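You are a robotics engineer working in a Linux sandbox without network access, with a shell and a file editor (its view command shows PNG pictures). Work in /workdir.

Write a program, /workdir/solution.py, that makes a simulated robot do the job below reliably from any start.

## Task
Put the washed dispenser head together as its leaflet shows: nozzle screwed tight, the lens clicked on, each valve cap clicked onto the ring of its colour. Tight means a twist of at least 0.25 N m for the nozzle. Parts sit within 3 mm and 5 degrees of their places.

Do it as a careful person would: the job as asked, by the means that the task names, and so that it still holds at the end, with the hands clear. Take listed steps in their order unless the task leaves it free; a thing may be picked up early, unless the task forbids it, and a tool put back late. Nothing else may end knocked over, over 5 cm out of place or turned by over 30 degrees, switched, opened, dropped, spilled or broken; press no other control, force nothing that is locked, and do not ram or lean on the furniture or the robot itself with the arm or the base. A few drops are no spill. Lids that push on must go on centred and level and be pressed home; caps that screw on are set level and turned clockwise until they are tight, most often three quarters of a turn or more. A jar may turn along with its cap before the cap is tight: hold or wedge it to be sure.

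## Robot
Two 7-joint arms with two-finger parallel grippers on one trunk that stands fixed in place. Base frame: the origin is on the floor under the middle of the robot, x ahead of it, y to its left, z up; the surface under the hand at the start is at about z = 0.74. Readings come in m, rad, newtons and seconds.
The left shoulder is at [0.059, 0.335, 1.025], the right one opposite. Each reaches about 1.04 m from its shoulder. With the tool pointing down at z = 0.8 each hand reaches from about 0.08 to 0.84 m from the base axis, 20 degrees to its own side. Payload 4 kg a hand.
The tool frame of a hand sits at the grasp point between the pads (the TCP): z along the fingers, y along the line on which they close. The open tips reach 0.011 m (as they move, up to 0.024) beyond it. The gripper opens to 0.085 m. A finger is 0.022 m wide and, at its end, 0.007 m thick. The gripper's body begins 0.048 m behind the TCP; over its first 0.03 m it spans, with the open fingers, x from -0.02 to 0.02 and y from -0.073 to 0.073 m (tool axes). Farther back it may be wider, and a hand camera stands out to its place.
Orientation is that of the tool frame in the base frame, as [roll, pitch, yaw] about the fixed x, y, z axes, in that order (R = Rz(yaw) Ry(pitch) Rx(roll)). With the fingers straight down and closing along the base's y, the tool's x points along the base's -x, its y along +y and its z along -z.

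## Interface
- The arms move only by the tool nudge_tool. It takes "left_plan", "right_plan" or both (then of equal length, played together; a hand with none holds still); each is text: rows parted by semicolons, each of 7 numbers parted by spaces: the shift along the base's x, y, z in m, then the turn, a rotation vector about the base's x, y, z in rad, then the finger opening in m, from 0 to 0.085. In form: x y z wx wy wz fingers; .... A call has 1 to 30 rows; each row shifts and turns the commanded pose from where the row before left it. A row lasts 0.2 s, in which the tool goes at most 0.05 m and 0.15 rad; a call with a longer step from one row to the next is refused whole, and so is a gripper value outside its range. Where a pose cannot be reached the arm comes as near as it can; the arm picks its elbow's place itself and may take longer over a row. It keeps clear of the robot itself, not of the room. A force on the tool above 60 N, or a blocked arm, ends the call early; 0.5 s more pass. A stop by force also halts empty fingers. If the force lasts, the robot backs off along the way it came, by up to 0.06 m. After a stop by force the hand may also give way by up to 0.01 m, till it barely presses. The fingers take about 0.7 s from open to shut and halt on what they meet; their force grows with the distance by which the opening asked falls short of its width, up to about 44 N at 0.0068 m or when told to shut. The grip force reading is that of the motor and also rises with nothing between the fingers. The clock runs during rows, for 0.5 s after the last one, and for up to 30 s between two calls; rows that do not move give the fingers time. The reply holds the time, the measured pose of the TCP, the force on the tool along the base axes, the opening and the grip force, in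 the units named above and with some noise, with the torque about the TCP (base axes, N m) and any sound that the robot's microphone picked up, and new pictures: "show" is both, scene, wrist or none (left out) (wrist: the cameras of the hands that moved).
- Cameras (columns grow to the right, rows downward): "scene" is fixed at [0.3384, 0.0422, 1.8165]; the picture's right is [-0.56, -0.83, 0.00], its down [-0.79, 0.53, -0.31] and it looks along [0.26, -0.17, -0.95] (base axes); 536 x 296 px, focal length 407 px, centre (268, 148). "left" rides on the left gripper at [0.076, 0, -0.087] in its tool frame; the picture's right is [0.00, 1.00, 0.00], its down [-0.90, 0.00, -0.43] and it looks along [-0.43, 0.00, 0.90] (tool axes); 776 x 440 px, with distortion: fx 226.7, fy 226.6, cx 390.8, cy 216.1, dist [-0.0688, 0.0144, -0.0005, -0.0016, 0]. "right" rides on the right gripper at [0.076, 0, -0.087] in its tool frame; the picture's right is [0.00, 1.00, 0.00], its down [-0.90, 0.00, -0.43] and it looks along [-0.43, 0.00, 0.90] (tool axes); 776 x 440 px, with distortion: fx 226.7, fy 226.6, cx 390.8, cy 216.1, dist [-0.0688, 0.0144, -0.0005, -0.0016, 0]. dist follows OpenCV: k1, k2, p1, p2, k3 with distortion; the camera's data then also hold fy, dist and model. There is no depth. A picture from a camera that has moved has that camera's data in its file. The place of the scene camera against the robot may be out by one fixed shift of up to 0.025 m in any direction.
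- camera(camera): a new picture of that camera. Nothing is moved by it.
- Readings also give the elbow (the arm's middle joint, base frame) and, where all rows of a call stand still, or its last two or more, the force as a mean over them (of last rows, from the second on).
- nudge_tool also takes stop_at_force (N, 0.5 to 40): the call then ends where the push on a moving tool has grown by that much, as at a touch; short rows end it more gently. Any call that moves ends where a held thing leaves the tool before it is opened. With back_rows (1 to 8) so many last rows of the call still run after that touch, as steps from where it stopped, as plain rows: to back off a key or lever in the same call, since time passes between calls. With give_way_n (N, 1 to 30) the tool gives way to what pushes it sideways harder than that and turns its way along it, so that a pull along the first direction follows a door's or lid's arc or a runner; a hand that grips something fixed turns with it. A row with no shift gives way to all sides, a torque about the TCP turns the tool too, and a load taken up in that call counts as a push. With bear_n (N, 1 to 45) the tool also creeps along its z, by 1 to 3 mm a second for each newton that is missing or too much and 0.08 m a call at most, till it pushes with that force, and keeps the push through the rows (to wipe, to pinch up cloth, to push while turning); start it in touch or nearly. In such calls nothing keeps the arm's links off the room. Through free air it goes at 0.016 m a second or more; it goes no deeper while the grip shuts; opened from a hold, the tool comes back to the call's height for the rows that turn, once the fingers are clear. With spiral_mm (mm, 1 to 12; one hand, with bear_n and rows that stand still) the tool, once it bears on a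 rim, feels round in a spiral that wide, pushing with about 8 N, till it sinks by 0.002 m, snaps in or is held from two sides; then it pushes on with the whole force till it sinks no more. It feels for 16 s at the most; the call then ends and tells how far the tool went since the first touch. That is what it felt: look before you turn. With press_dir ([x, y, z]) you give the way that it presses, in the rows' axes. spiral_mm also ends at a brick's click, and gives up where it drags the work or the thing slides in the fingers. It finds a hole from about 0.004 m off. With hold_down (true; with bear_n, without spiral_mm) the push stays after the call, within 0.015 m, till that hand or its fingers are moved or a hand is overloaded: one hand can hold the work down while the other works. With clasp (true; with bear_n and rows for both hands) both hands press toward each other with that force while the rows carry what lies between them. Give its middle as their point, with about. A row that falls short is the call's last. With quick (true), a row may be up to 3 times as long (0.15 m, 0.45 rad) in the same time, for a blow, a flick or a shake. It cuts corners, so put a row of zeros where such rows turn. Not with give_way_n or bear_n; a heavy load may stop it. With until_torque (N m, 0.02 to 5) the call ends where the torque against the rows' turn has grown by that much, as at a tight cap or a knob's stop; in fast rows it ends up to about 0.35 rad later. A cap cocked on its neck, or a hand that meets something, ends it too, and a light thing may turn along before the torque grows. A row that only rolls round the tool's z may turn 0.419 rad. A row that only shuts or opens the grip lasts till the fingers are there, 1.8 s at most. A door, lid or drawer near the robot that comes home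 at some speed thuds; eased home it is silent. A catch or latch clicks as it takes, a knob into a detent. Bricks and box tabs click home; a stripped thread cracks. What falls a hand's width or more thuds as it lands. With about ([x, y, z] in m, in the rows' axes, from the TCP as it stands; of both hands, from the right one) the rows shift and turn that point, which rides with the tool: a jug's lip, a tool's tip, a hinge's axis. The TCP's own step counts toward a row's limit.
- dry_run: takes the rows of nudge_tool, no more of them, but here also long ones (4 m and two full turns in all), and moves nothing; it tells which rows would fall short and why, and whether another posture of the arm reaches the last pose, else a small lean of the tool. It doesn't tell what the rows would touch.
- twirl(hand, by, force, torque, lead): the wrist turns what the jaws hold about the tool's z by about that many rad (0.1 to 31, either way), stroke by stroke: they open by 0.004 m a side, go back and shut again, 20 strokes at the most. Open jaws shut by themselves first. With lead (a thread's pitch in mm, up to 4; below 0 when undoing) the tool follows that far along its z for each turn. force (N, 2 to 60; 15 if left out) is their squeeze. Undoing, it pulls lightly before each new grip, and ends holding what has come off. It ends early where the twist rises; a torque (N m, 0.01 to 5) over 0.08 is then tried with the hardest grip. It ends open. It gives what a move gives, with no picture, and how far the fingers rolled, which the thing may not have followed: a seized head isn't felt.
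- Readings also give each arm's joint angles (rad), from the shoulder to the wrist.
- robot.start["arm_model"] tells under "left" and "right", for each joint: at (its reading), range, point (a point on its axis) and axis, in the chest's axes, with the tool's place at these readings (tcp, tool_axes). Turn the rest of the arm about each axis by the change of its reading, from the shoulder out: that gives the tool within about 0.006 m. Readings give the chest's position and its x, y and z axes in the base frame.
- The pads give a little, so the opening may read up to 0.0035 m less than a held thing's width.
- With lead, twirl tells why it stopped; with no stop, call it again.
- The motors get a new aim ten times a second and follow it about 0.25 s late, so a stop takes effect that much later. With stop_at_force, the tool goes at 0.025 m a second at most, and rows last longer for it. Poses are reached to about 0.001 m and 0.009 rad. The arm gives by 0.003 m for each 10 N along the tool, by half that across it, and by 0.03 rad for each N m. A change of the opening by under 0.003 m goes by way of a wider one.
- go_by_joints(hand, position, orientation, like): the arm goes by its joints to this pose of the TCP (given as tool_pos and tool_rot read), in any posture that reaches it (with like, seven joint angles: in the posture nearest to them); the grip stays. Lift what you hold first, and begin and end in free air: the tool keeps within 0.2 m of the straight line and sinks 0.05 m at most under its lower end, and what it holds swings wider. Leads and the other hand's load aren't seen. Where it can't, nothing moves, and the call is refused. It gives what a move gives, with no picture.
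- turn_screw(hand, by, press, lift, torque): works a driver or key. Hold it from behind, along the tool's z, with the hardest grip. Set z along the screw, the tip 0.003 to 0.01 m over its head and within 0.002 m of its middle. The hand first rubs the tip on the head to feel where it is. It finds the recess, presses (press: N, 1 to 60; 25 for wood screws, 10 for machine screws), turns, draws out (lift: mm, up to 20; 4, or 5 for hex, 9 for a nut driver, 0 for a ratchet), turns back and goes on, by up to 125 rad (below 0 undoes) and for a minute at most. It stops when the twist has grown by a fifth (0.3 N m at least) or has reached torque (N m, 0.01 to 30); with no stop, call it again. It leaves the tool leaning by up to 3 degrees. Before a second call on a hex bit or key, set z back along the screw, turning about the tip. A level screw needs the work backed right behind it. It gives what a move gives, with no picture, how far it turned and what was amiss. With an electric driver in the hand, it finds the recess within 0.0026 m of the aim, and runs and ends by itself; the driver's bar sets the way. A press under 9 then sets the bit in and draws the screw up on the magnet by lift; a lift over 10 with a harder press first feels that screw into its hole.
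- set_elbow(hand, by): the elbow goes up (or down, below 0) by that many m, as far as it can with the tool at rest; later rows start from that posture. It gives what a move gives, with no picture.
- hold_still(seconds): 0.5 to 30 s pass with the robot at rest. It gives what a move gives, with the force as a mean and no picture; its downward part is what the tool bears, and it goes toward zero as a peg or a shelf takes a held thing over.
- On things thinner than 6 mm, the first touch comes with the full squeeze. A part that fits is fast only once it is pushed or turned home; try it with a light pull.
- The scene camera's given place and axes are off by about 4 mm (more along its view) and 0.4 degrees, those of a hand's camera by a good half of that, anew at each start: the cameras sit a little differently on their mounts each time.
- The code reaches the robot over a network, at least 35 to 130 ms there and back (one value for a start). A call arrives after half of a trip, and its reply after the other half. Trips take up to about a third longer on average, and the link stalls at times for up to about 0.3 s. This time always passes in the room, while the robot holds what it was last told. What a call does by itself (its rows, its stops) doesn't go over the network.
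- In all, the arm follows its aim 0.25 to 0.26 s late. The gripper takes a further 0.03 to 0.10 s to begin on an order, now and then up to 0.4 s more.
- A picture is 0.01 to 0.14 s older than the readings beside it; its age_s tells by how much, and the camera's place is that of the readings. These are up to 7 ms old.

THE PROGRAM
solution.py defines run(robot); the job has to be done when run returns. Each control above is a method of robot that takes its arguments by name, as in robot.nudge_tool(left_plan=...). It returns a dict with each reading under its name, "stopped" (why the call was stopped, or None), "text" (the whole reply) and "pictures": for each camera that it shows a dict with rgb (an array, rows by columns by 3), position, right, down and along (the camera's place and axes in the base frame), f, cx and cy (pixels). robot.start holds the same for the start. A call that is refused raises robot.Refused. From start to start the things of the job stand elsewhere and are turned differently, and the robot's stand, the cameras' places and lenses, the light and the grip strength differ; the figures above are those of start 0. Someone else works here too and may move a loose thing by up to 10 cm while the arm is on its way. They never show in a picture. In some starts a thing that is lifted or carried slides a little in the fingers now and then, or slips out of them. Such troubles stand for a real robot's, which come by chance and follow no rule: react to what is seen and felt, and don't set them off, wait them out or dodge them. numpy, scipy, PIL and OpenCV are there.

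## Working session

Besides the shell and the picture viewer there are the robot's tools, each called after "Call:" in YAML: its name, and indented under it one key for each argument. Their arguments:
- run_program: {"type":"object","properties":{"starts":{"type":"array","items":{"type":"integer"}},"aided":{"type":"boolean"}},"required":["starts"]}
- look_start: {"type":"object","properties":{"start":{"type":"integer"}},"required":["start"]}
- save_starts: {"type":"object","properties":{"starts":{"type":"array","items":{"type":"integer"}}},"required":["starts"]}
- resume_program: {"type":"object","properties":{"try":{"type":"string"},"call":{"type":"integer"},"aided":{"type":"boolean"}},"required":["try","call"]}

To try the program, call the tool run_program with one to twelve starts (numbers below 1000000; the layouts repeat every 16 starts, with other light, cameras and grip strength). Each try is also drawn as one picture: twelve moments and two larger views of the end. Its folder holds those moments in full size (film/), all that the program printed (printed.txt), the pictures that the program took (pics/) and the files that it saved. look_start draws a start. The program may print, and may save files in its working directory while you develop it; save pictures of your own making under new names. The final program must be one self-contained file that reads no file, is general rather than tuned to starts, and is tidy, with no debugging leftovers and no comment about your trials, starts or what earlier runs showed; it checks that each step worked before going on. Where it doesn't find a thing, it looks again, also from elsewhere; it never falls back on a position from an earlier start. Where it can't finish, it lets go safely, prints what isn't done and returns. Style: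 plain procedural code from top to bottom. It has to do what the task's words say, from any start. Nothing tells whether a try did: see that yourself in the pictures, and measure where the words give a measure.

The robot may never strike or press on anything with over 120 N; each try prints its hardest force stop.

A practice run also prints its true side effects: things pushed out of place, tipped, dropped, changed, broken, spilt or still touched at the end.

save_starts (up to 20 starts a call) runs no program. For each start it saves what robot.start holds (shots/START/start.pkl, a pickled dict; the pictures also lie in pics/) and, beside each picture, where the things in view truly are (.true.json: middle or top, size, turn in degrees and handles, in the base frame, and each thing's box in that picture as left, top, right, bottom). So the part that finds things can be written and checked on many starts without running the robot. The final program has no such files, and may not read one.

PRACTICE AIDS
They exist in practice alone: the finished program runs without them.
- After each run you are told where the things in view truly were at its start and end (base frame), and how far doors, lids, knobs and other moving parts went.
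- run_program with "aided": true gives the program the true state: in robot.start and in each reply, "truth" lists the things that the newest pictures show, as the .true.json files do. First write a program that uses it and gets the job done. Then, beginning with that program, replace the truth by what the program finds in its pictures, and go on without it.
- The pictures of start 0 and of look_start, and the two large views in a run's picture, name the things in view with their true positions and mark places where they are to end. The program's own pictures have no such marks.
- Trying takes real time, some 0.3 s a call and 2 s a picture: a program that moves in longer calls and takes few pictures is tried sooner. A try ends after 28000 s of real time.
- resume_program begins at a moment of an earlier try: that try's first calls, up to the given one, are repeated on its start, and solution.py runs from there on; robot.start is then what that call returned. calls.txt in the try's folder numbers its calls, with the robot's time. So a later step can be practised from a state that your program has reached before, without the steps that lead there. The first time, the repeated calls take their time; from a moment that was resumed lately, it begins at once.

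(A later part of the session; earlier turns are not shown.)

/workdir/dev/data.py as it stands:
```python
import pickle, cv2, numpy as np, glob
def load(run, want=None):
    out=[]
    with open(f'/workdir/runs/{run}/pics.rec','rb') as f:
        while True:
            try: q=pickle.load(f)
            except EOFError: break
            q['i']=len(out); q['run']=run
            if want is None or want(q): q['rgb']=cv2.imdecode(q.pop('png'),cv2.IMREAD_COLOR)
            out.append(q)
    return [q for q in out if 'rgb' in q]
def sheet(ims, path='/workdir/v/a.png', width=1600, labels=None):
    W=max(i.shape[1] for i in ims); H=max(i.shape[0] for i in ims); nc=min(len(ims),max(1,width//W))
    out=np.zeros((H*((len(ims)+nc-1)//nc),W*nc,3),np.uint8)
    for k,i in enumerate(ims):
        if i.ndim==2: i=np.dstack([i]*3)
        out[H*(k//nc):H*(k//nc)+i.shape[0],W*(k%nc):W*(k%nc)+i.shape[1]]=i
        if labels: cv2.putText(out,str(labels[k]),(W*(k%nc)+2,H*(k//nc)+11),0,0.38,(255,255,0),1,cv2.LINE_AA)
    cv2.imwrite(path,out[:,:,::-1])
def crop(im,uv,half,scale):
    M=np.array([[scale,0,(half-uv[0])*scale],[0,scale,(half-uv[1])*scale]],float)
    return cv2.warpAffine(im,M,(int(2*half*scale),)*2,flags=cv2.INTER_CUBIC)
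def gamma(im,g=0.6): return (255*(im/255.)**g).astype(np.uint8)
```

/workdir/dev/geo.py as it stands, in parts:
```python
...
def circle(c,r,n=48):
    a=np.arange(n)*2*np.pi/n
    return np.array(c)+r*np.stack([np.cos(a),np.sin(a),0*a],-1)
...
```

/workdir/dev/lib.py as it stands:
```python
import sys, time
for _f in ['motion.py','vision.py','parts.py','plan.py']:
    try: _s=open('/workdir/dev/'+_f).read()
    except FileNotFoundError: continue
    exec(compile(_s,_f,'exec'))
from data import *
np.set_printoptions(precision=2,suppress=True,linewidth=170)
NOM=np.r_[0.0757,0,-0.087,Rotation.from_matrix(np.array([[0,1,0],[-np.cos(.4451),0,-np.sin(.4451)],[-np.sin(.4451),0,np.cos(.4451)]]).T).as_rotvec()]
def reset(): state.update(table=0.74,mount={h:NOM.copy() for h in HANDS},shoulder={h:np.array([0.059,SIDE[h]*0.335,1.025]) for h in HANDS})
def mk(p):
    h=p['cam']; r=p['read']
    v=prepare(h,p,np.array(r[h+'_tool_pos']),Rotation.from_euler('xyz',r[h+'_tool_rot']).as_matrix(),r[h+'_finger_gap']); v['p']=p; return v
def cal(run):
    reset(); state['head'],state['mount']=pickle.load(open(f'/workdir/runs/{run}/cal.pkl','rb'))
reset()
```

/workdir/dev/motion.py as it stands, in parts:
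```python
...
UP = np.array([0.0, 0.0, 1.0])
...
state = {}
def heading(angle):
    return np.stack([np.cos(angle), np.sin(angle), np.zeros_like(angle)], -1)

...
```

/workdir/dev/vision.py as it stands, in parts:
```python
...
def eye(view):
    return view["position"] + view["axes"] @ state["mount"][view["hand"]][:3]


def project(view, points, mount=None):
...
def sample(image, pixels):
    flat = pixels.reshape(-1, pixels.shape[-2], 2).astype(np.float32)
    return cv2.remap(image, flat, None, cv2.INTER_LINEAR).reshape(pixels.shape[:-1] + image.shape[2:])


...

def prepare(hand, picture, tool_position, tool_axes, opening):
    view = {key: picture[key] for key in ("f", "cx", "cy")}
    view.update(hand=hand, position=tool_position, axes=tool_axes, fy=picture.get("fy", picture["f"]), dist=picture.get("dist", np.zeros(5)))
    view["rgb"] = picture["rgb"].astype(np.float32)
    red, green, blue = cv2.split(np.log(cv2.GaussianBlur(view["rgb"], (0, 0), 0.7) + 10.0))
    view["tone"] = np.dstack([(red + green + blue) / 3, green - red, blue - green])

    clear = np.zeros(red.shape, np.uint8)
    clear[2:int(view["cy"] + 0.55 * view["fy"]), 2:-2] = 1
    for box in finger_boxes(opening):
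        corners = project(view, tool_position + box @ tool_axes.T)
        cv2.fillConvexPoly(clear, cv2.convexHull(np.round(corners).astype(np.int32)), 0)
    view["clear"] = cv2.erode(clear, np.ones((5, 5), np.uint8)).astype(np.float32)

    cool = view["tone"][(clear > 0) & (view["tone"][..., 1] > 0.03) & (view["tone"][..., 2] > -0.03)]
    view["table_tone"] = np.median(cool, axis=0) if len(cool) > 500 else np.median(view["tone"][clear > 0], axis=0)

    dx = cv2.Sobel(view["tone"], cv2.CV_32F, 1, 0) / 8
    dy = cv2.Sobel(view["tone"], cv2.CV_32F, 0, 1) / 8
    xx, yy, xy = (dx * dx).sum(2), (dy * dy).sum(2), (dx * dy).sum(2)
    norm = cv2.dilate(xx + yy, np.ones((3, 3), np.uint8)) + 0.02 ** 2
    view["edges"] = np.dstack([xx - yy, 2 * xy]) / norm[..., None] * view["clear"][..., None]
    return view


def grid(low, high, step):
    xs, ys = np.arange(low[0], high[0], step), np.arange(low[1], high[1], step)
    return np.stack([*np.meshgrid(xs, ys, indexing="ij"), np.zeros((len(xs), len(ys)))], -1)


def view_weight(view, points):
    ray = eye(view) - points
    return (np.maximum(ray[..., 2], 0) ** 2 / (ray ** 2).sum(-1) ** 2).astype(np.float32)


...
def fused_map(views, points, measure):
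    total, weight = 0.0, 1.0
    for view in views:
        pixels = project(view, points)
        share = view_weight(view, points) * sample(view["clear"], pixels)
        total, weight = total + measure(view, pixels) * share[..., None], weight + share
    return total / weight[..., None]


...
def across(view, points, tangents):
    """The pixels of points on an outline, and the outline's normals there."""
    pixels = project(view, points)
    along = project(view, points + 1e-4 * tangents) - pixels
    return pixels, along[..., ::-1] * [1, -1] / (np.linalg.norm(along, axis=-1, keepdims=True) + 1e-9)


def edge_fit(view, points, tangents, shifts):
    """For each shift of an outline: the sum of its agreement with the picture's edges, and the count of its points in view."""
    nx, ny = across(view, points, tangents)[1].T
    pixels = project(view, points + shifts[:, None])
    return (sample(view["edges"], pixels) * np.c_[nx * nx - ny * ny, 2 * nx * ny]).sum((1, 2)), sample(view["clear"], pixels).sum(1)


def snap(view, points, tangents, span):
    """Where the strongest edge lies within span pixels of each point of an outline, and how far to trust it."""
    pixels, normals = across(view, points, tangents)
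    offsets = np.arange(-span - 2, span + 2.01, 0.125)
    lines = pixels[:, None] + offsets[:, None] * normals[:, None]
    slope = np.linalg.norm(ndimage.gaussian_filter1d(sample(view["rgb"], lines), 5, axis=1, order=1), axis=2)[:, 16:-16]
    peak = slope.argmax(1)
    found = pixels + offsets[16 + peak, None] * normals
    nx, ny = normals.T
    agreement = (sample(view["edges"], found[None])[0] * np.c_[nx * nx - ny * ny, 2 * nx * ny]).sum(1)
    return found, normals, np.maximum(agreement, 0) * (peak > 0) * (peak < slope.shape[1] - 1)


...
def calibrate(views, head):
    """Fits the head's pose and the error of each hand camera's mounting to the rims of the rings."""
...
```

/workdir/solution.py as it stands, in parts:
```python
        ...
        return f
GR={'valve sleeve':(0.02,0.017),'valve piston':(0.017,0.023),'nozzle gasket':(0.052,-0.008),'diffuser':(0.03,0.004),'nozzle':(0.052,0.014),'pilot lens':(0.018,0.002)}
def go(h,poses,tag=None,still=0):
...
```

```bash
cd /workdir/dev
python - <<'EOF'
s=open('vision.py').read()
i=s.index('    dx = cv2.Sobel(view["tone"]'); j=s.index('def grid')
s=s[:i]+'''    view["edges"] = edge_field(view["tone"]) * view["clear"][..., None]
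    return view


'''+s[j:]
s=s.replace('def prepare(','''def edge_field(tone):
    """The direction of the edge at each pixel as a vector of twice its angle: near 1 long on an edge, short elsewhere."""
    dx, dy = cv2.Sobel(tone, cv2.CV_32F, 1, 0, scale=1 / 8), cv2.Sobel(tone, cv2.CV_32F, 0, 1, scale=1 / 8)
    xx, yy, xy = (cv2.transform(product, np.ones((1, 3))) for product in (dx * dx, dy * dy, dx * dy))
    norm = cv2.dilate(xx + yy, np.ones((3, 3), np.uint8)) + 0.02 ** 2
    return cv2.merge([(xx - yy) / norm, 2 * xy / norm])


def doubled(normals):
    x, y = normals[..., 0], normals[..., 1]
    return np.stack([x * x - y * y, 2 * x * y], -1)


def prepare(''')
s=s.replace('''    nx, ny = across(view, points, tangents)[1].T
    pixels = project(view, points + shifts[:, None])
    return (sample(view["edges"], pixels) * np.c_[nx * nx - ny * ny, 2 * nx * ny]).sum((1, 2)), sample(view["clear"], pixels).sum(1)
''','''    _, normals, lengths = across(view, points, tangents)
    pixels = project(view, points + shifts[:, None])
    return (sample(view["edges"], pixels) * doubled(normals)).sum(2) @ lengths, sample(view["clear"], pixels) @ lengths
''')
s=s.replace('''    nx, ny = normals.T
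    agreement = (sample(view["edges"], found[None])[0] * np.c_[nx * nx - ny * ny, 2 * nx * ny]).sum(1)''','''    agreement = (sample(view["edges"], found[None])[0] * doubled(normals)).sum(1)''')
s=s.replace("    pixels, normals = across(view, points, tangents)\n    offsets","    pixels, normals, _ = across(view, points, tangents)\n    offsets")
s=s.replace('''    return pixels, along[..., ::-1] * [1, -1] / (np.linalg.norm(along, axis=-1, keepdims=True) + 1e-9)''','''    lengths = np.linalg.norm(along, axis=1) + 1e-9
    return pixels, along[:, ::-1] * [1, -1] / lengths[:, None], lengths''')
open('vision.py','w').write(s)
EOF
cat > parts.py <<'EOF'

# Each kind of part is a body of revolution. In mm: profile lists (radius, height) from its foot up, bores the rims of its
# openings; rests are the tilts (degrees) in which it can stay on a level surface.
KINDS = {
    "gasket": dict(profile=[(26, 0), (26, 5)], bores=[(20.5, 5)], rests=[0]),
    "diffuser": dict(profile=[(8, 0), (8, 12), (15, 12), (15, 27)], bores=[], rests=[0, 60, 90, 180]),
    "nozzle": dict(profile=[(26, 0), (26, 40), (18, 64)], bores=[(14, 64), (20, 0)], rests=[0, 90, 180]),
    "sleeve": dict(profile=[(10, 0), (10, 40)], bores=[(6.5, 0), (6.5, 40)], rests=[0, 90]),
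    "piston": dict(profile=[(5.5, 0), (5.5, 36), (8.5, 36), (8.5, 48)], bores=[], rests=[0, 85, 180]),
    "cap": dict(profile=[(14, 0), (14, 32)], bores=[(11, 0)], rests=[0, 90, 180]),
    "lens": dict(profile=[(9, 0), (9, 13), (8.3, 16.4), (6.4, 19.4), (3.4, 21.3), (0.5, 22)], bores=[], rests=[0, 90, 180]),
}
PROFILE = {kind: np.array(shape["profile"]) / 1000 for kind, shape in KINDS.items()}
HEIGHT = {kind: profile[-1, 1] for kind, profile in PROFILE.items()}
RADIUS = {kind: profile[:, 0].max() for kind, profile in PROFILE.items()}


def resting(kind, middle, tilt=0.0, direction=0.0):
    """A part that rests with its middle above the given point of a level surface."""
    axis = np.cos(tilt) * UP + np.sin(tilt) * heading(direction)
    radii, heights = PROFILE[kind].T
    lift = -np.min((heights - HEIGHT[kind] / 2) * np.cos(tilt) - radii * np.sin(tilt))
    return dict(kind=kind, middle=middle + lift * UP, axis=axis, support=middle[2])


def outline(part, viewpoint, spacing=0.002):
    """Points and tangents of the edges that a part shows from a viewpoint."""
    kind, axis = part["kind"], part["axis"]
    profile, foot = PROFILE[kind], part["middle"] - axis * HEIGHT[kind] / 2
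    rise = (viewpoint - foot) @ axis
    toward = viewpoint - foot - rise * axis + 1e-7 * np.cross(axis, (1, 2, 3))
    distance = np.linalg.norm(toward)
    frame = np.array([toward / distance, np.cross(axis, toward) / distance, axis])

    points, tangents = [], []
    for radius, height in [*profile, *np.reshape(KINDS[kind]["bores"], (-1, 2)) / 1000]:
        outward = heading(np.arange(0, 2 * np.pi, spacing / radius))
        points.append(radius * outward + height * UP)
        tangents.append(np.cross(UP, outward))
    for (r0, h0), (r1, h1) in zip(profile, profile[1:]):
        cosine = (r0 + (r1 - r0) / (h1 - h0) * (rise - h0)) / distance if h1 > h0 else 1.0
        for outward in heading(np.array([-1, 1]) * np.arccos(cosine)) if abs(cosine) < 1 else ():
            side = (r1 - r0) * outward + (h1 - h0) * UP
            shares = np.arange(spacing / 2, h1 - h0, spacing)[:, None] / (h1 - h0)
            points.append(r0 * outward + h0 * UP + shares * side)
            tangents.append(np.tile(side / np.linalg.norm(side), (len(shares), 1)))
    points, tangents = np.concatenate(points), np.concatenate(tangents)

    rays = (distance, 0, rise) - points
    depths = 0.0007 * 1.5 ** np.arange(12)
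    probes = points + np.multiply.outer(np.r_[depths, -depths], rays / np.linalg.norm(rays, axis=1, keepdims=True))
    inside = np.hypot(probes[..., 0], probes[..., 1]) < np.interp(probes[..., 2], profile[:, 1], profile[:, 0], 0, 0) - 0.0001
    shown = ~inside[:12].any(0)
    if kind == "lens":
        shown &= ~inside[12:].any(0) | (points[:, 2] == 0)
    return foot + points[shown] @ frame, tangents[shown] @ frame


def best_views(views, point, count=4):
    weights = np.array([view_weight(view, point) * sample(view["clear"], project(view, point[None, None]))[0, 0] for view in views])
    return [(views[k], weights[k]) for k in np.argsort(-weights)[:count] if weights[k] > 0.15 * weights.max()]


def match(views, part, reach=0.003, step=0.001):
    """The part, shifted to where its outline agrees best with the pictures, with that agreement (up to 1) as its score."""
    shifts = grid((-reach, -reach), (reach + 1e-6, reach + 1e-6), step).reshape(-1, 3)
    total, count = np.zeros(len(shifts)), 1e-9
    for view, weight in best_views(views, part["middle"]):
        agreement, length = edge_fit(view, *outline(part, eye(view)), shifts)
        total, count = total + np.sqrt(weight) * agreement, count + np.sqrt(weight) * length
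    scores = total / count
    return dict(part, middle=part["middle"] + shifts[scores.argmax()], score=scores.max())


def scan(views, shapes, low, high, count):
    """Proposes, for each shape, the places between low and high where its outline from above shows in the pictures."""
    step, margin = 0.0015, 32
    cells = grid(low - margin * step, high + margin * step, step)
    levels = {}

    def edges_at(level):
        if level not in levels:
            field = fused_map(views, cells + level * 0.004 * UP, lambda view, pixels: edge_field(sample(view["tone"], pixels)))
            levels[level] = cv2.split(field)
        return levels[level]

    inner = cells[margin:-margin, margin:-margin]
    rows, columns = inner.shape[:2]
    proposals = []
    for group in shapes:
        scores = np.zeros((len(group), rows, columns), np.float32)
        for score, shape in zip(scores, group):
            points, tangents = outline(shape, shape["middle"] + 0.25 * UP, 0.003)
            expected = doubled(tangents[:, :2] * (1, -1)).astype(np.float32) / np.float32((tangents[:, :2] ** 2).sum())
            for point, weights in zip(points, expected):
                row, column = margin + np.round(point[:2] / step).astype(int)
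                for channel, weight in zip(edges_at(round(point[2] / 0.004)), weights):
                    score += weight * channel[row:row + rows, column:column + columns]
        best, which = scores.max(0), scores.argmax(0)
        peaks = np.argwhere((best == cv2.dilate(best, np.ones((9, 9), np.uint8))) & (best > 0.15))
        for row, column in sorted(peaks, key=lambda peak: -best[tuple(peak)])[:count]:
            shape = group[which[row, column]]
            proposals.append(dict(shape, middle=shape["middle"] + inner[row, column], s1=best[row, column]))
    return proposals
EOF
python - <<'EOF'
s=open('/workdir/dev/vision.py').read()
s=s.replace("total, weight = 0.0, 1.0","total, weight = 0.0, 0.3")
open('/workdir/dev/vision.py','w').write(s)
EOF
cat >> lib.py <<'EOF'
def kind_of(n):
    return [k for k in KINDS if n.split()[-1]==k][0]
def truth_near(truth,part):
    t=min(truth,key=lambda t:np.linalg.norm((t['centre']-part['middle'])[:2])); return t,np.linalg.norm((t['centre']-part['middle'])[:2])
def draw(v,part,half=40,scale=4,g=0.6):
    uv=project(v,part['middle'][None])[0]; im=gamma(crop(v['p']['rgb'],uv,half,scale),g)
    for q in (project(v,outline(part,eye(v))[0])-uv+half)*scale: cv2.circle(im,(int(round(q[0]*16)),int(round(q[1]*16))),14,(0,255,0),-1,cv2.LINE_AA,4)
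    return im
EOF
cat > t5.py <<'EOF'
from lib import *
for run in sys.argv[1:]:
    cal(run); t0=time.time()
    V=[mk(p) for p in load(run,lambda q:q['tag']=='survey')]; t1=time.time()
    shapes=[[resting(k,np.array([0,0,0.74+0.01*(k=='gasket')]))] for k in KINDS]
    P=scan(V,shapes,np.array([0.25,-0.62]),np.array([0.9,0.62]),12); t2=time.time()
    P=[match(V,p) for p in P]; print(run,t1-t0,t2-t1,time.time()-t2)
    for k in KINDS:
        out=[]
        for p in sorted([p for p in P if p['kind']==k],key=lambda p:-p['score'])[:9]:
            t,d=truth_near(V[0]['p']['truth'],p)
            out.append('%.2f/%.2f:%s'%(p['score'],p['s1'],('OK%.0f'%(d*1000) if kind_of(t['name'])==k else kind_of(t['name'])[:3]) if d<0.015 else '(%.2f,%.2f)'%tuple(p['middle'][:2])))
        print('  ',k,*out)
EOF
python t5.py 009_start0 009_start1 009_start2 009_start11
```

```text
009_start0 1.5618896484375 5.31945276260376 0.6266419887542725
   gasket 0.61/0.60:OK1 0.25/0.22:(0.62,-0.06) 0.24/0.28:(0.57,-0.06) 0.22/0.23:(0.63,0.28) 0.21/0.22:(0.62,-0.11) 0.21/0.21:noz 0.20/0.20:(0.62,-0.01) 0.19/0.22:(0.84,0.01) 0.19/0.21:(0.63,0.11)
   diffuser 0.56/0.72:cap 0.51/0.72:OK1 0.41/0.64:cap 0.39/0.44:cap 0.35/0.52:cap 0.28/0.31:(0.62,-0.11) 0.26/0.29:(0.83,0.00) 0.19/0.31:(0.43,0.45) 0.19/0.28:(0.79,0.47)
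   nozzle 0.35/0.30:OK0 0.27/0.28:(0.62,-0.11) 0.26/0.32:(0.54,-0.03) 0.23/0.29:(0.62,-0.03) 0.21/0.19:(0.83,0.01) 0.20/0.27:(0.54,-0.11) 0.19/0.22:(0.58,-0.07) 0.13/0.17:(0.39,0.49) 0.12/0.18:cap
   sleeve 0.53/0.69:OK1 0.51/0.65:OK1 0.48/0.54:OK1 0.47/0.49:OK1 0.27/0.43:(0.79,0.47) 0.20/0.34:(0.84,0.02) 0.19/0.32:pis 0.19/0.31:len 0.18/0.33:(0.82,-0.19)
   piston 0.41/0.49:OK1 0.41/0.46:OK1 0.37/0.53:OK1 0.33/0.45:sle 0.32/0.37:OK1 0.20/0.44:(0.82,-0.19) 0.19/0.35:(0.62,-0.11) 0.18/0.45:(0.78,0.46) 0.15/0.42:len
   cap 0.68/0.81:OK1 0.61/0.73:OK1 0.56/0.62:OK1 0.52/0.62:OK1 0.35/0.52:dif 0.24/0.28:(0.43,0.45) 0.22/0.31:(0.79,0.47) 0.17/0.30:(0.81,-0.18) 0.16/0.26:(0.82,0.02)
   lens 0.49/0.49:OK0 0.39/0.45:sle 0.35/0.32:cap 0.35/0.39:(0.44,0.43) 0.34/0.34:pis 0.32/0.40:(0.80,0.48) 0.31/0.32:pis 0.29/0.32:(0.66,0.47) 0.23/0.35:(0.66,0.56)
009_start1 1.0258750915527344 4.5002357959747314 0.6978986263275146
   gasket 0.61/0.58:OK0 0.26/0.23:cap 0.25/0.24:(0.62,0.01) 0.23/0.21:noz 0.23/0.23:(0.63,0.21) 0.23/0.26:(0.57,0.01) 0.22/0.23:(0.57,0.06) 0.21/0.21:(0.62,0.06) 0.20/0.23:(0.63,0.38)
   diffuser 0.59/0.68:OK1 0.53/0.66:cap 0.48/0.60:cap 0.44/0.62:cap 0.42/0.57:cap 0.31/0.31:(0.62,-0.02) 0.27/0.28:gas 0.26/0.36:(0.72,-0.23) 0.26/0.35:sle
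   nozzle 0.45/0.44:OK1 0.29/0.33:(0.62,-0.01) 0.27/0.30:(0.62,0.07) 0.22/0.32:(0.54,0.07) 0.22/0.31:(0.54,-0.01) 0.17/0.19:gas 0.17/0.25:(0.58,0.03) 0.16/0.18:(0.63,0.21) 0.15/0.20:(0.51,-0.40)
   sleeve 0.59/0.69:OK0 0.57/0.62:OK1 0.57/0.63:OK1 0.49/0.57:OK1 0.27/0.46:(0.82,-0.11) 0.25/0.32:pis 0.20/0.35:(0.45,-0.45) 0.17/0.31:(0.80,-0.10) 0.17/0.28:(0.81,-0.13)
   piston 0.50/0.44:OK1 0.47/0.55:OK1 0.33/0.54:sle 0.28/0.36:sle 0.27/0.41:(0.82,-0.11) 0.26/0.36:sle 0.22/0.46:(0.62,0.07) 0.19/0.36:(0.83,-0.10) 0.16/0.38:(0.45,-0.45)
   cap 0.65/0.77:OK1 0.64/0.72:OK1 0.62/0.68:OK0 0.60/0.61:OK1 0.45/0.50:dif 0.23/0.33:sle 0.23/0.31:(0.43,-0.15) 0.21/0.29:(0.72,-0.23) 0.17/0.33:(0.45,-0.46)
   lens 0.50/0.42:OK1 0.49/0.49:sle 0.49/0.54:pis 0.36/0.48:pis 0.34/0.40:sle 0.34/0.44:(0.71,-0.58) 0.29/0.46:pis 0.23/0.36:(0.55,-0.59) 0.20/0.41:(0.75,-0.58)
009_start2 0.49559950828552246 4.846588850021362 0.7285997867584229
   gasket 0.56/0.52:OK0 0.26/0.21:noz 0.22/0.21:(0.62,-0.00) 0.22/0.22:(0.63,0.33) 0.21/0.22:cap 0.21/0.25:(0.57,0.00) 0.20/0.20:(0.57,-0.05) 0.19/0.21:(0.63,0.16) 0.17/0.27:(0.38,-0.23)
   diffuser 0.60/0.64:cap 0.59/0.75:cap 0.55/0.57:OK1 0.50/0.66:cap 0.47/0.70:cap 0.39/0.49:noz 0.24/0.31:(0.43,0.47) 0.22/0.27:(0.66,0.59) 0.22/0.27:(0.78,-0.03)
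   nozzle 0.48/0.46:OK1 0.26/0.31:(0.62,-0.06) 0.26/0.32:(0.54,0.02) 0.25/0.29:(0.62,0.02) 0.21/0.29:(0.54,-0.06) 0.16/0.18:(0.77,-0.04) 0.16/0.23:cap 0.16/0.23:(0.58,-0.02) 0.15/0.24:(0.48,-0.19)
   sleeve 0.57/0.58:OK0 0.52/0.62:OK1 0.44/0.48:OK1 0.35/0.42:OK1 0.27/0.32:pis 0.24/0.41:(0.78,-0.04) 0.21/0.27:(0.89,0.10) 0.17/0.26:pis 0.16/0.39:(0.67,-0.60)
   piston 0.50/0.51:OK0 0.40/0.37:OK1 0.39/0.40:OK0 0.23/0.46:(0.62,-0.06) 0.22/0.49:(0.78,-0.04) 0.21/0.34:sle 0.17/0.34:(0.80,0.18) 0.15/0.34:(0.62,0.02) 0.13/0.36:(0.89,-0.02)
   cap 0.63/0.65:OK1 0.63/0.63:OK0 0.62/0.68:OK0 0.60/0.60:OK1 0.28/0.46:noz 0.28/0.37:dif 0.27/0.39:dif 0.23/0.30:(0.43,0.47) 0.16/0.28:(0.77,-0.02)
   lens 0.56/0.56:OK1 0.38/0.48:pis 0.36/0.38:sle 0.24/0.36:(0.66,0.53) 0.24/0.32:(0.66,0.61) 0.22/0.32:(0.65,0.52) 0.21/0.32:pis 0.21/0.31:(0.65,0.61) 0.19/0.30:gas
009_start11 0.535686731338501 5.170351982116699 1.0859110355377197
   gasket 0.56/0.53:OK0 0.22/0.20:(0.62,0.07) 0.22/0.24:(0.57,0.07) 0.21/0.21:(0.62,0.03) 0.20/0.22:noz 0.20/0.20:(0.62,0.12) 0.19/0.19:(0.75,-0.54) 0.19/0.20:(0.81,0.46) 0.18/0.19:(0.50,0.29)
   diffuser 0.57/0.67:cap 0.56/0.58:OK0 0.50/0.68:cap 0.49/0.67:cap 0.44/0.63:cap 0.26/0.28:(0.62,0.12) 0.25/0.49:noz 0.24/0.28:(0.71,-0.52) 0.22/0.28:gas
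   nozzle 0.43/0.47:OK1 0.21/0.28:(0.62,0.04) 0.21/0.29:(0.54,0.11) 0.19/0.25:(0.62,0.12) 0.19/0.21:gas 0.17/0.21:(0.58,0.08) 0.17/0.27:(0.54,0.04) 0.16/0.18:(0.46,0.14) 0.15/0.18:(0.46,0.13)
   sleeve 0.50/0.60:OK1 0.46/0.60:OK1 0.44/0.52:OK1 0.33/0.52:OK1 0.22/0.38:(0.77,-0.10) 0.19/0.31:(0.67,-0.52) 0.18/0.26:pis 0.17/0.38:(0.71,-0.52) 0.17/0.29:pis
   piston 0.44/0.44:OK1 0.29/0.37:sle 0.26/0.47:(0.77,-0.10) 0.22/0.40:(0.62,0.12) 0.20/0.42:(0.62,0.04) 0.17/0.38:(0.89,0.02) 0.16/0.45:sle 0.15/0.41:(0.71,-0.52) 0.15/0.37:(0.50,-0.09)
   cap 0.66/0.72:OK2 0.63/0.62:OK1 0.61/0.60:OK0 0.59/0.61:OK0 0.44/0.52:dif 0.30/0.32:sle 0.29/0.33:sle 0.27/0.46:noz 0.20/0.32:(0.46,0.13)
   lens 0.53/0.48:OK1 0.43/0.40:sle 0.38/0.53:(0.71,-0.53) 0.35/0.39:sle 0.31/0.47:pis 0.27/0.38:pis 0.23/0.36:(0.75,-0.53) 0.22/0.37:(0.80,-0.12) 0.22/0.47:sle
```

```bash
cd /workdir/dev && cat > t6.py <<'EOF'
from lib import *
run=sys.argv[1]; cal(run)
ps=load(run,lambda q:q['tag'] and q['tag'][:2] in('A ','B ','C '))
ims=[];lab=[];done={}
for k,p in enumerate(ps):
    if p['tag'][0]!='A': continue
    kind=kind_of(p['tag']); done[kind]=done.get(kind,0)+1
    if done[kind]>(2 if kind=='piston' else 1): continue
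    V=[mk(p),mk(ps[k+1])]
    t=min([t for t in p['truth'] if kind_of(t['name'])==kind],key=lambda t:np.linalg.norm((t['centre']-eye(V[0]))[:2]))
    part=resting(kind,np.r_[t['centre'][:2],0.74+0.01*(kind=='gasket')])
    part=match(V,match(V,part),0.001,0.0002)
    for v in V:
        half=60 if kind in('nozzle','gasket') else 40
        uv=project(v,part['middle'][None])[0]
        ims+=[gamma(crop(v['p']['rgb'],uv,half,200/half)),draw(v,part,half,200/half)]; lab+=[kind,'%.2f'%part['score']]
sheet(ims[:16],labels=lab);sheet(ims[16:],'/workdir/v/b.png',labels=lab[16:])
EOF
python t6.py 009_start2
```

```text
(no output)
```

View /workdir/v/a.png

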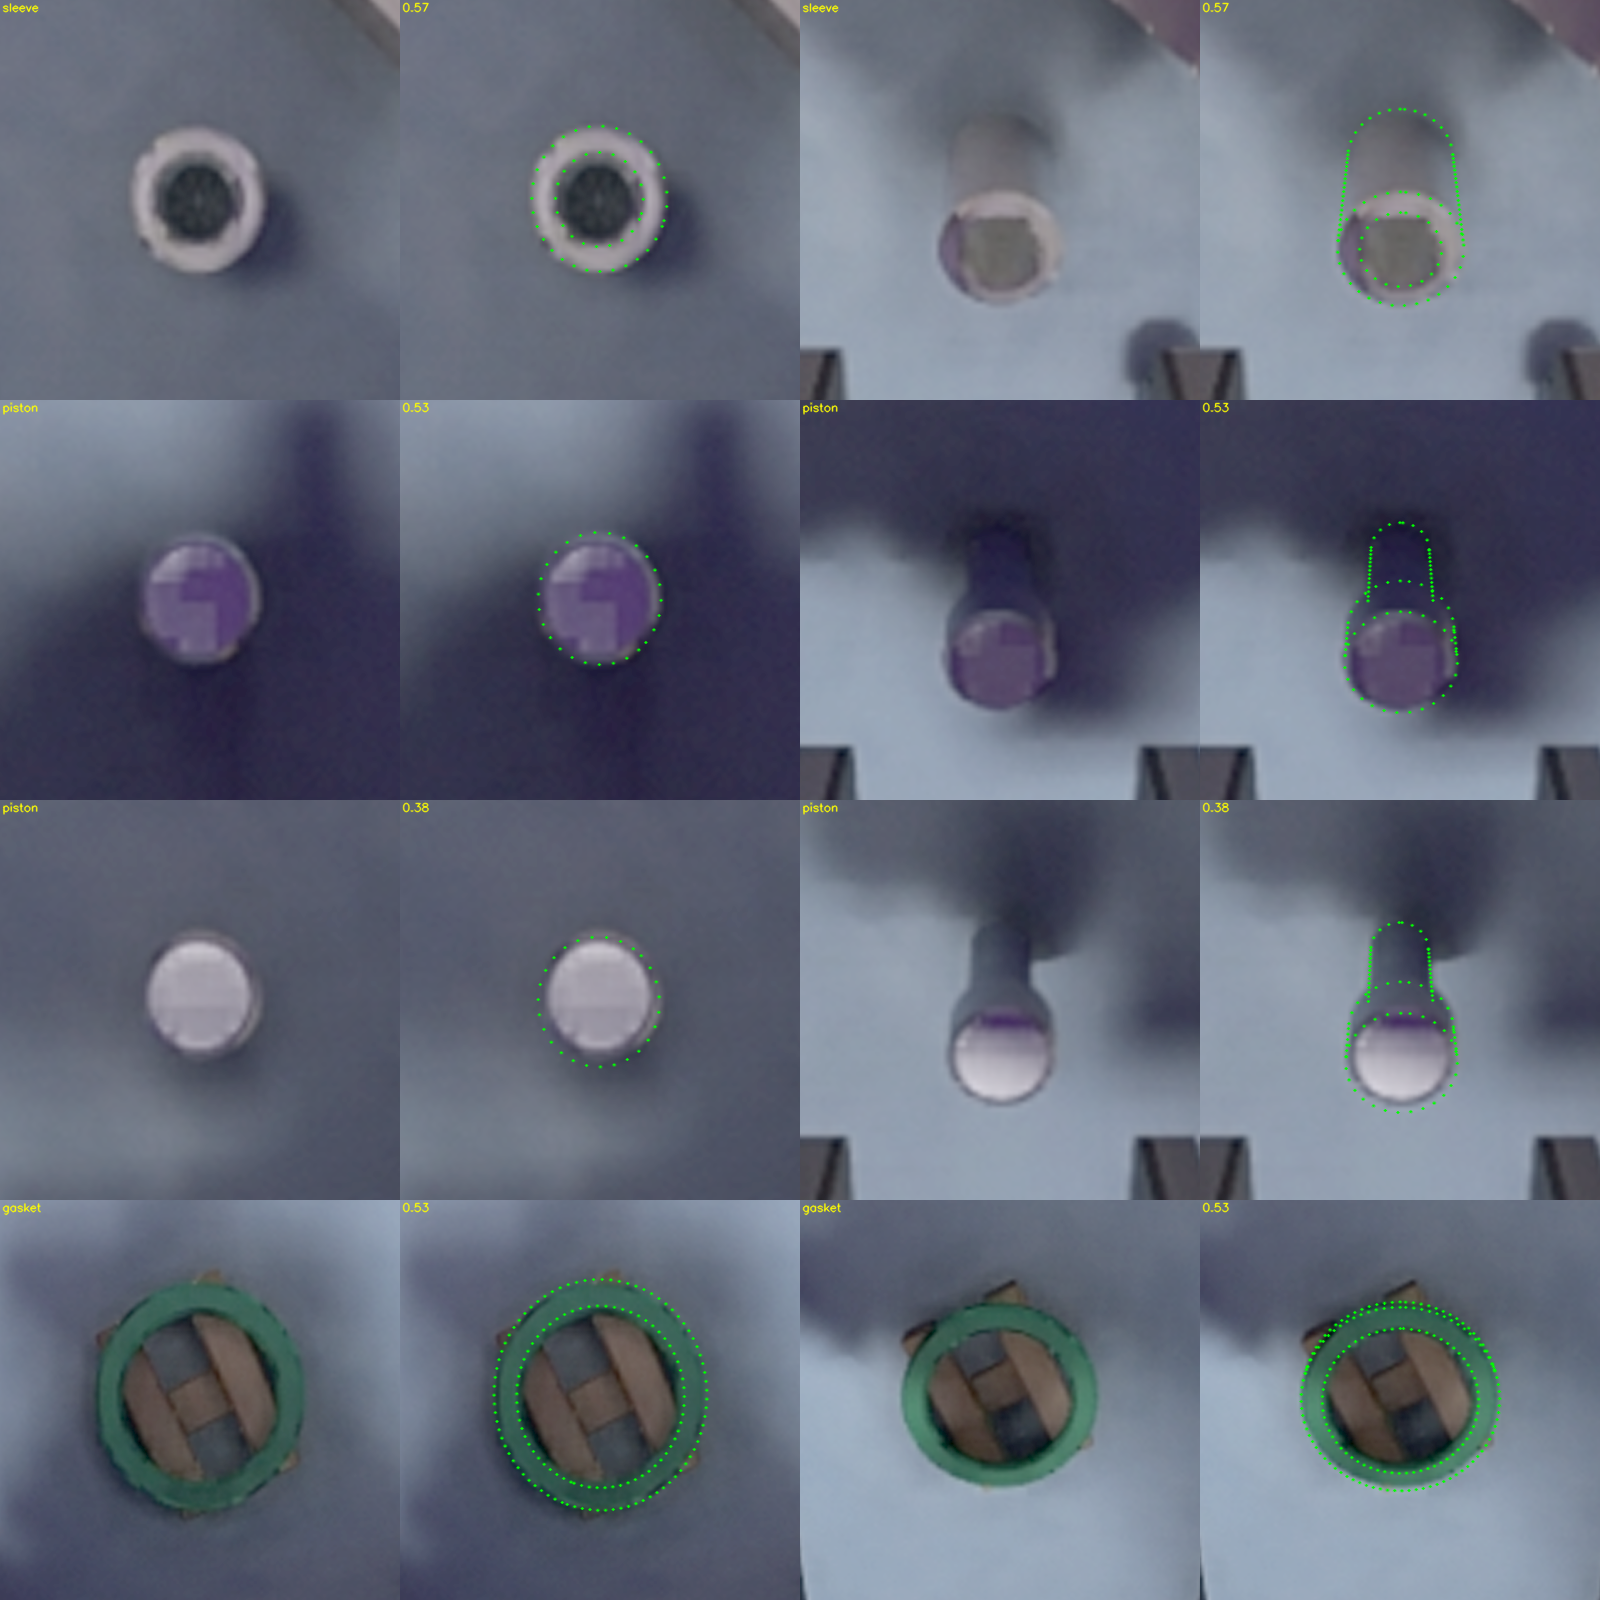

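View /workdir/v/b.png

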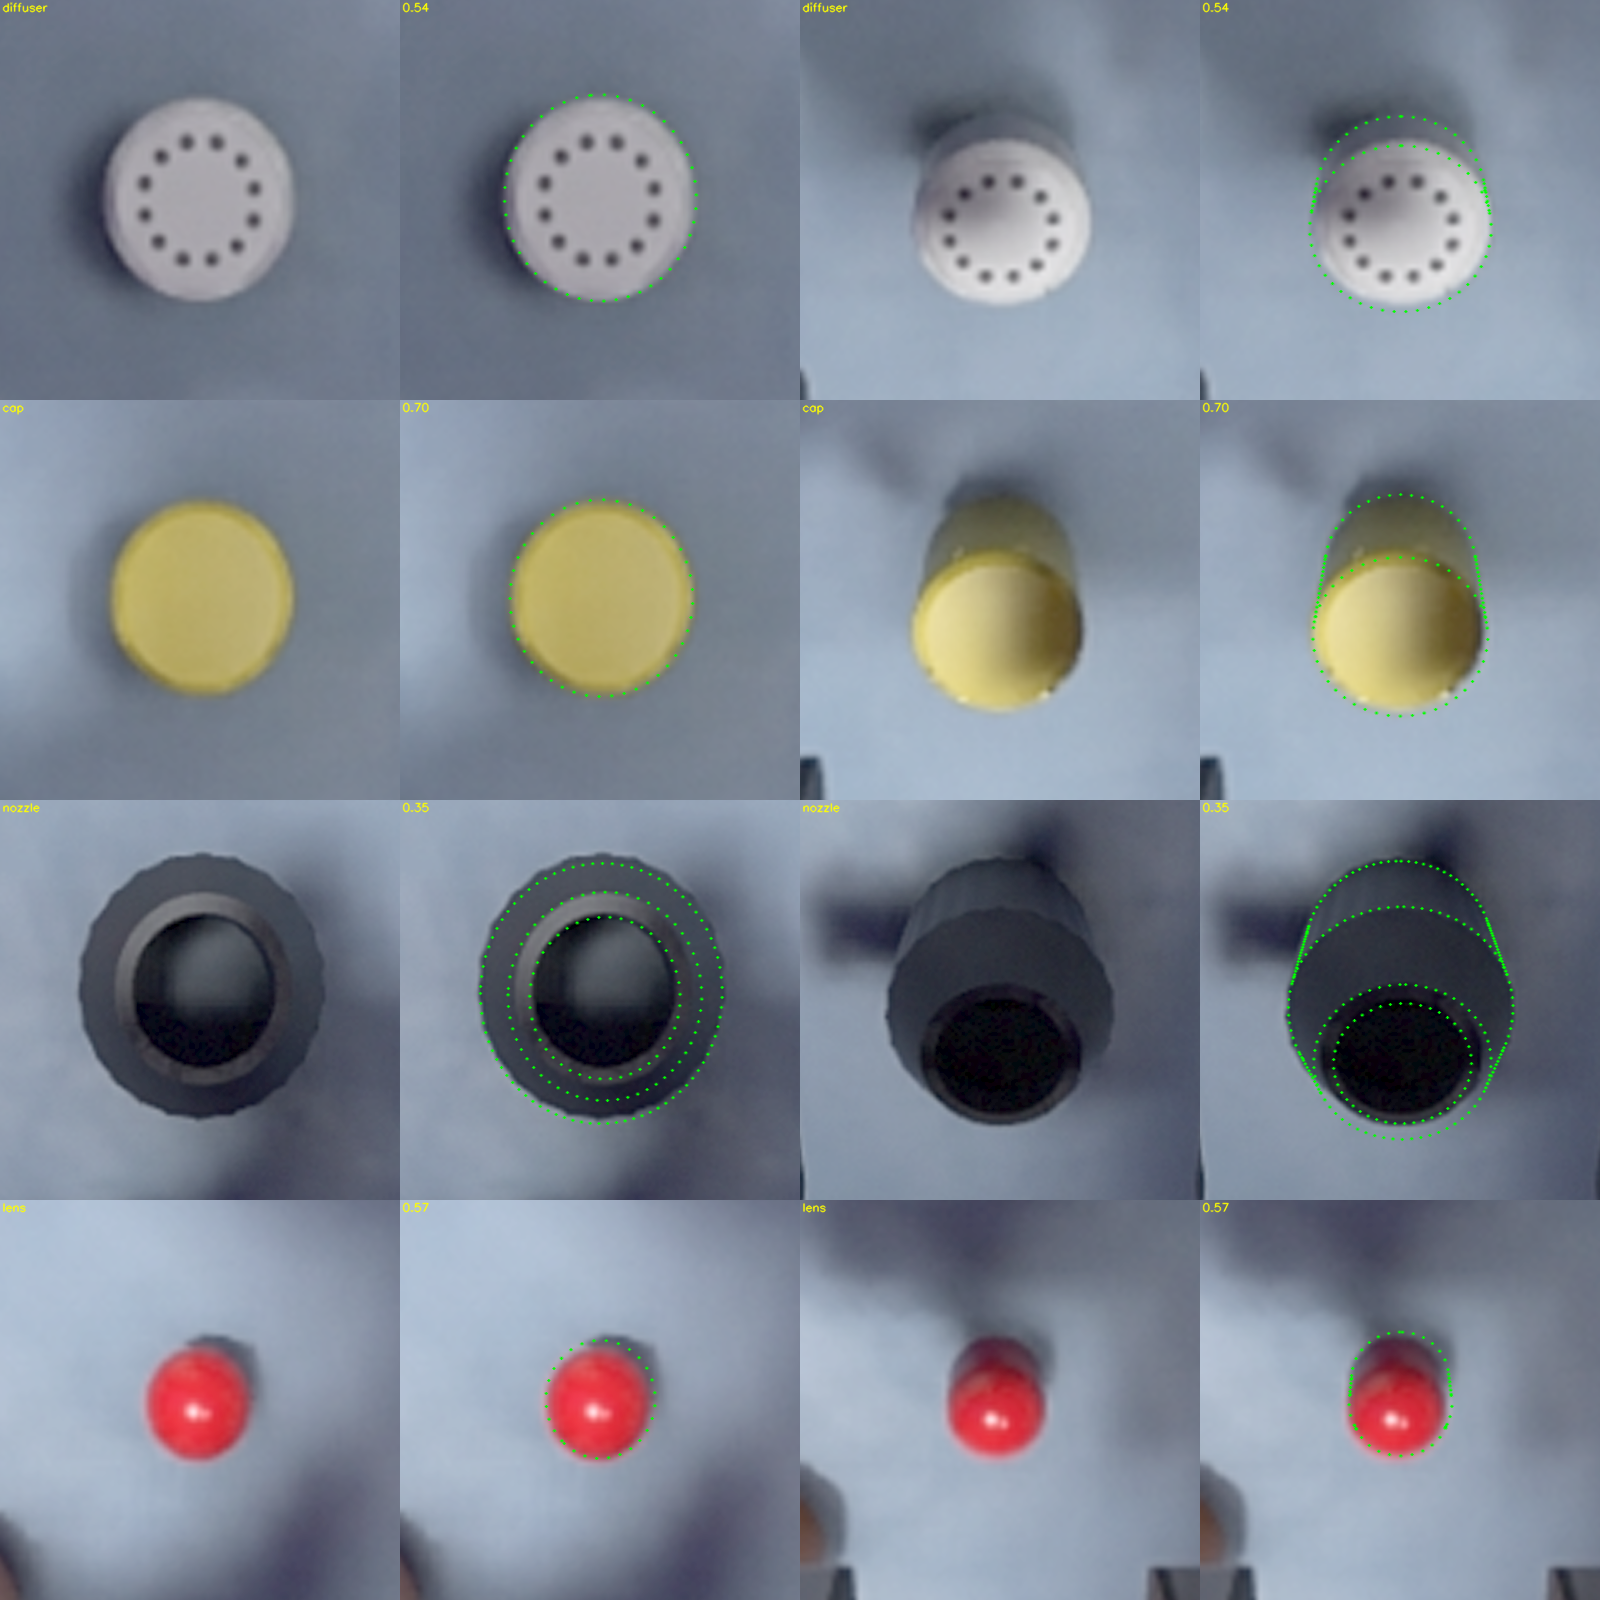

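```bash
cd /workdir/dev && cat > t7.py <<'EOF'
from lib import *
kinds=sys.argv[1:]
def dome(r,h,top): return [(r*np.cos(a),h+(top-h)*np.sin(a)) for a in np.radians([22,45,67,87])]
M={'sleeve':(lambda r,c,b,H:([(r,0),(r,H)],[(b,0),(b,H)]),[10,0,6.5,40]),
 'piston':(lambda s,h,r,c,d,H:([(s,0),(s,h),(r,h),(r,H-d),(r-c,H)],[]),[5.5,36,8.5,1,1,48]),
 'cap':(lambda r,c,d,H:([(r,0),(r,H-d),(r-c,H)],[(11,0)]),[14,1.2,1.2,32]),
 'diffuser':(lambda s,h,r,c,d,H:([(s,0),(s,h),(r,h),(r,H-d),(r-c,H)],[]),[8,12,15,2,2,27]),
 'nozzle':(lambda r0,r,h,t,b,H:([(r0,0),(r,h),(t,H)],[(b,H),(20,0)]),[26,26,41,16.5,13.5,64]),
 'gasket':(lambda r,b,H:([(r,0),(r,H)],[(b,H)]),[25.5,20,5]),
 'lens':(lambda r0,r,h,H:([(r0,0),(r,h)]+dome(r,h,H),[]),[8.5,8.5,13,22])}
def setp(kind,x):
    pr,b=M[kind][0](*x); KINDS[kind]['bores']=b; PROFILE[kind]=np.array(pr,float)/1000; HEIGHT[kind]=PROFILE[kind][-1,1]
for kind in kinds:
    S=[]
    for run in ['009_start0','009_start1','009_start2','009_start11']:
        cal(run); ps=load(run,lambda q:q['tag'] and q['tag'][:2] in('A ','B ') and kind_of(q['tag'])==kind)
        n=0
        for k in range(0,len(ps),2):
            V=[mk(ps[k]),mk(ps[k+1])]
            ts=[min([t for t in p['truth'] if kind_of(t['name'])==kind],key=lambda t:np.linalg.norm((t['centre']-eye(V[0]))[:2])) for p in ps[k:k+2]]
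            if ts[0]['centre']!=ts[1]['centre'] or ts[0]['tilt']>1 or n>=3: continue
            n+=1
            for v in V: del v['p'],v['tone'],v['rgb']
            S.append([state['mount'],V,np.r_[ts[0]['centre'][:2],0.74+0.01*(kind=='gasket')]])
    def f(x,upd=False):
        setp(kind,x); tot=[]
        for s in S:
            state['mount']=s[0]; p=match(s[1],resting(kind,s[2]),0.0006,0.0002); tot.append(p['score'])
            if upd: s[2]=np.r_[p['middle'][:2],s[2][2]]
        return np.mean(tot)
    x=np.array(M[kind][1],float); best=f(x,True); b0=best
    for st in (1,0.5,0.5,0.25,0.25):
        for i in range(len(x)):
            for sg in (1,-1):
                while True:
                    y=x.copy(); y[i]+=sg*st; v=f(y)
                    if v>best+1e-4: x,best=y,v
                    else: break
        best=f(x,True)
    print(kind,len(S),x,'%.3f -> %.3f'%(b0,best),flush=True)
EOF
export OMP_NUM_THREADS=1; python t7.py sleeve piston cap & python t7.py diffuser nozzle gasket lens; wait
```

```text
Traceback (most recent call last):
  File "/workdir/dev/t7.py", line 20, in <module>
    ts=[min([t for t in p['truth'] if kind_of(t['name'])==kind],key=lambda t:np.linalg.norm((t['centre']-eye(V[0]))[:2])) for p in ps[k:k+2]]
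                                      ~~~~~~~^^^^^^^^^^^
  File "/workdir/dev/lib.py", line 17, in kind_of
    return [k for k in KINDS if n.split()[-1]==k][0]
           ~~~~~~~~~~~~~~~~~~~~~~~~~~~~~~~~~~~~~~^^^
IndexError: list index out of range
Traceback (most recent call last):
  File "/workdir/dev/t7.py", line 20, in <module>
    ts=[min([t for t in p['truth'] if kind_of(t['name'])==kind],key=lambda t:np.linalg.norm((t['centre']-eye(V[0]))[:2])) for p in ps[k:k+2]]
                                      ~~~~~~~^^^^^^^^^^^
  File "/workdir/dev/lib.py", line 17, in kind_of
    return [k for k in KINDS if n.split()[-1]==k][0]
           ~~~~~~~~~~~~~~~~~~~~~~~~~~~~~~~~~~~~~~^^^
IndexError: list index out of range
```

```bash
cd /workdir/dev && sed -i "s/return \[k for k in KINDS if n.split()\[-1\]==k\]\[0\]/return n.split()[-1]/" lib.py && python - <<'EOF'
from lib import *
import collections
c=collections.Counter()
for run in ['009_start0','009_start1','009_start2','009_start11']:
    for p in load(run,lambda q:q['i']%5==0):
        for t in p['truth']:
            if kind_of(t['name']) not in KINDS: 
                if not c[t['name']]: print(run,p['tag'],t)
                c[t['name']]+=1
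EOF
export OMP_NUM_THREADS=1; python t7.py sleeve piston cap & python t7.py diffuser nozzle gasket lens; wait
```

```text
009_start0 head {'name': 'piston rack', 'centre': [0.627, 0.195, 0.752], 'size': [0.21, 0.04, 0.024], 'yaw': -90.0, 'tilt': 0, 'foot_top_z': [0.74, 0.764]}
009_start0 head {'name': 'gasket rest', 'centre': [0.705, -0.264, 0.745], 'size': [0.034, 0.05, 0.01], 'yaw': -121.0, 'tilt': 0, 'foot_top_z': [0.74, 0.75]}
009_start1 A red valve cap {'name': 'carrier sled', 'centre': [0.552, -0.59, 0.761], 'size': [0.139, 0.119, 0.041], 'yaw': -90.0, 'tilt': 0, 'foot_top_z': [0.74, 0.781]}
009_start1 A red valve cap {'name': 'carrier drum', 'centre': [0.712, -0.58, 0.759], 'size': [0.122, 0.122, 0.038], 'yaw': -90.0, 'tilt': 0, 'foot_top_z': [0.74, 0.778]}
009_start1 survey2 {'name': 'yellow syrup line', 'centre': [0.553, 0.616, 0.744], 'corners': [[0.514, 0.669, 0.743], [0.507, 0.567, 0.743], [0.634, 0.574, 0.748], [0.634, 0.658, 0.748]], 'top_z': 0.748}
009_start1 survey2 {'name': 'yellow connector', 'centre': [0.658, 0.574, 0.748], 'size': [0.017, 0.017, 0.053], 'yaw': 90.0, 'tilt': 90, 'foot_top_z': [0.74, 0.757]}
diffuser 4 [ 8.  12.  15.   0.   0.  24.5] 0.514 -> 0.669
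sleeve 11 [10.    1.25  5.75 39.25] 0.540 -> 0.581
nozzle 4 [25.5  25.5  44.75 16.5  13.25 64.  ] 0.600 -> 0.663
gasket 4 [26.   19.    3.25] 0.618 -> 0.737
lens 4 [ 8.25  8.   11.25 24.  ] 0.728 -> 0.810
piston 12 [ 5.   37.5   8.25  0.25  0.25 47.25] 0.502 -> 0.541
cap 12 [14.   -0.05  0.2  30.  ] 0.620 -> 0.725
```

```bash
cd /workdir/dev && python - <<'EOF'
s=open('parts.py').read()
i=s.index('# Each kind'); j=s.index('PROFILE =')
s=s[:i]+'''# Each kind of part is a body of revolution. In mm: profile lists (radius, height) from its foot up, rims the circles that
# show as edges within its silhouette; rests are the tilts (degrees) in which it can stay on a level surface.
KINDS = {
    "gasket": dict(profile=[(26, 0), (26, 3.2), (24, 5)], rims=[(19, 3.2)], rests=[0]),
    "diffuser": dict(profile=[(8, 0), (8, 12), (15, 12), (15, 24.5), (12.5, 27)], rims=[(15, 24.5), (8, 0), (15, 12)], rests=[0, 60, 90, 180]),
    "nozzle": dict(profile=[(25.5, 0), (25.5, 44.7), (16.5, 64)], rims=[(16.5, 64), (13.2, 64), (20, 0)], rests=[0, 90, 180]),
    "sleeve": dict(profile=[(10, 0), (10, 39.3), (9.3, 40)], rims=[(10, 39.3), (5.8, 39.5), (10, 0), (5.8, 0)], rests=[0, 90]),
    "piston": dict(profile=[(5, 0), (5, 37), (8.4, 37), (8.4, 47), (7.4, 48)], rims=[(7.6, 48)], rests=[0, 85, 180]),
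    "cap": dict(profile=[(14, 0), (14, 30), (12, 32)], rims=[(14, 30), (14, 0), (11, 0)], rests=[0, 90, 180]),
    "lens": dict(profile=[(8.3, 0), (8.2, 13), (7.6, 16.4), (5.8, 19.4), (3.2, 21.3), (0.5, 22)], rims=[], rests=[0, 90, 180]),
}
'''+s[j:]
s=s.replace('''    points, tangents = [], []
    for radius, height in [*profile, *np.reshape(KINDS[kind]["bores"], (-1, 2)) / 1000]:
        outward = heading(np.arange(0, 2 * np.pi, spacing / radius))
        points.append(radius * outward + height * UP)
        tangents.append(np.cross(UP, outward))
''','''    points, tangents = [], []
    for radius, height in [*profile, *np.reshape(KINDS[kind]["rims"], (-1, 2)) / 1000]:
        outward = heading(np.arange(0, 2 * np.pi, spacing / radius))
        points.append(radius * outward + height * UP)
        tangents.append(np.cross(UP, outward))
    corners = sum(len(circle) for circle in points[:len(profile)])
''')
s=s.replace('''    if kind == "lens":
        shown &= ~inside[12:].any(0) | (points[:, 2] == 0)
''','''    shown[:corners] &= ~inside[12:, :corners].any(0)
''')
open('parts.py','w').write(s)
t=open('t7.py').read()
i=t.index("M={"); j=t.index("def setp")
t=t[:i]+'''M={'sleeve':(lambda r,d,b,h,b2:([(r,0),(r,40-d),(r-d,40)],[(b2,40-d/2),(b,h)]),[10,0.75,5.8,39.5,9.7]),
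 'piston':(lambda s,h,r,d,b:([(s,0),(s,h),(r,h),(r,48-d),(r-d,48)],[(b,48)]),[5,37,8.4,1,7.6]),
 'cap':(lambda r,d,b,h:([(r,0),(r,32-d),(r-d,32)],[(b,h)]),[14,2,14,30]),
 'diffuser':(lambda h0,r,d,b,h:([(8,0),(8,h0),(r,h0),(r,27-d),(r-d,27)],[(b,h)]),[12,15,2.5,15,24.5]),
 'nozzle':(lambda r0,r,h,t,b,H:([(r0,0),(r,h),(t,H)],[(b,H),(t,H)]),[25.5,25.5,44.7,16.5,13.2,64]),
 'gasket':(lambda r,d,e,b,H:([(r-e,0),(r,e),(r,5-d),(r-d,5)],[(b,H)]),[26,1.7,1,19,3.2]),
 'lens':(lambda r0,r,h,H:([(r0,0),(r,h)]+dome(r,h,H),[]),[8.3,8.2,13,22])}
'''+t[j:]
t=t.replace("['bores']","['rims']").replace("(1,0.5,0.5,0.25,0.25)","(0.5,0.25,0.25,0.125)")
open('t7.py','w').write(t)
EOF
export OMP_NUM_THREADS=1; python t7.py sleeve piston cap & python t7.py diffuser nozzle gasket lens; wait
```

```text
diffuser 4 [12.25 15.    2.62 15.   24.5 ] 0.682 -> 0.682
nozzle 4 [25.5  25.5  44.7  16.5  13.07 64.  ] 0.664 -> 0.665
sleeve 11 [10.    0.75  5.8  39.    9.95] 0.588 -> 0.617
gasket 4 [26.    1.45  1.   19.    3.2 ] 0.763 -> 0.762
lens 4 [ 8.43  8.07 11.62 22.88] 0.793 -> 0.812
piston 12 [ 5.38 33.5   7.65  1.25  7.35] 0.538 -> 0.584
cap 12 [14.    1.75 14.   30.  ] 0.738 -> 0.739
```

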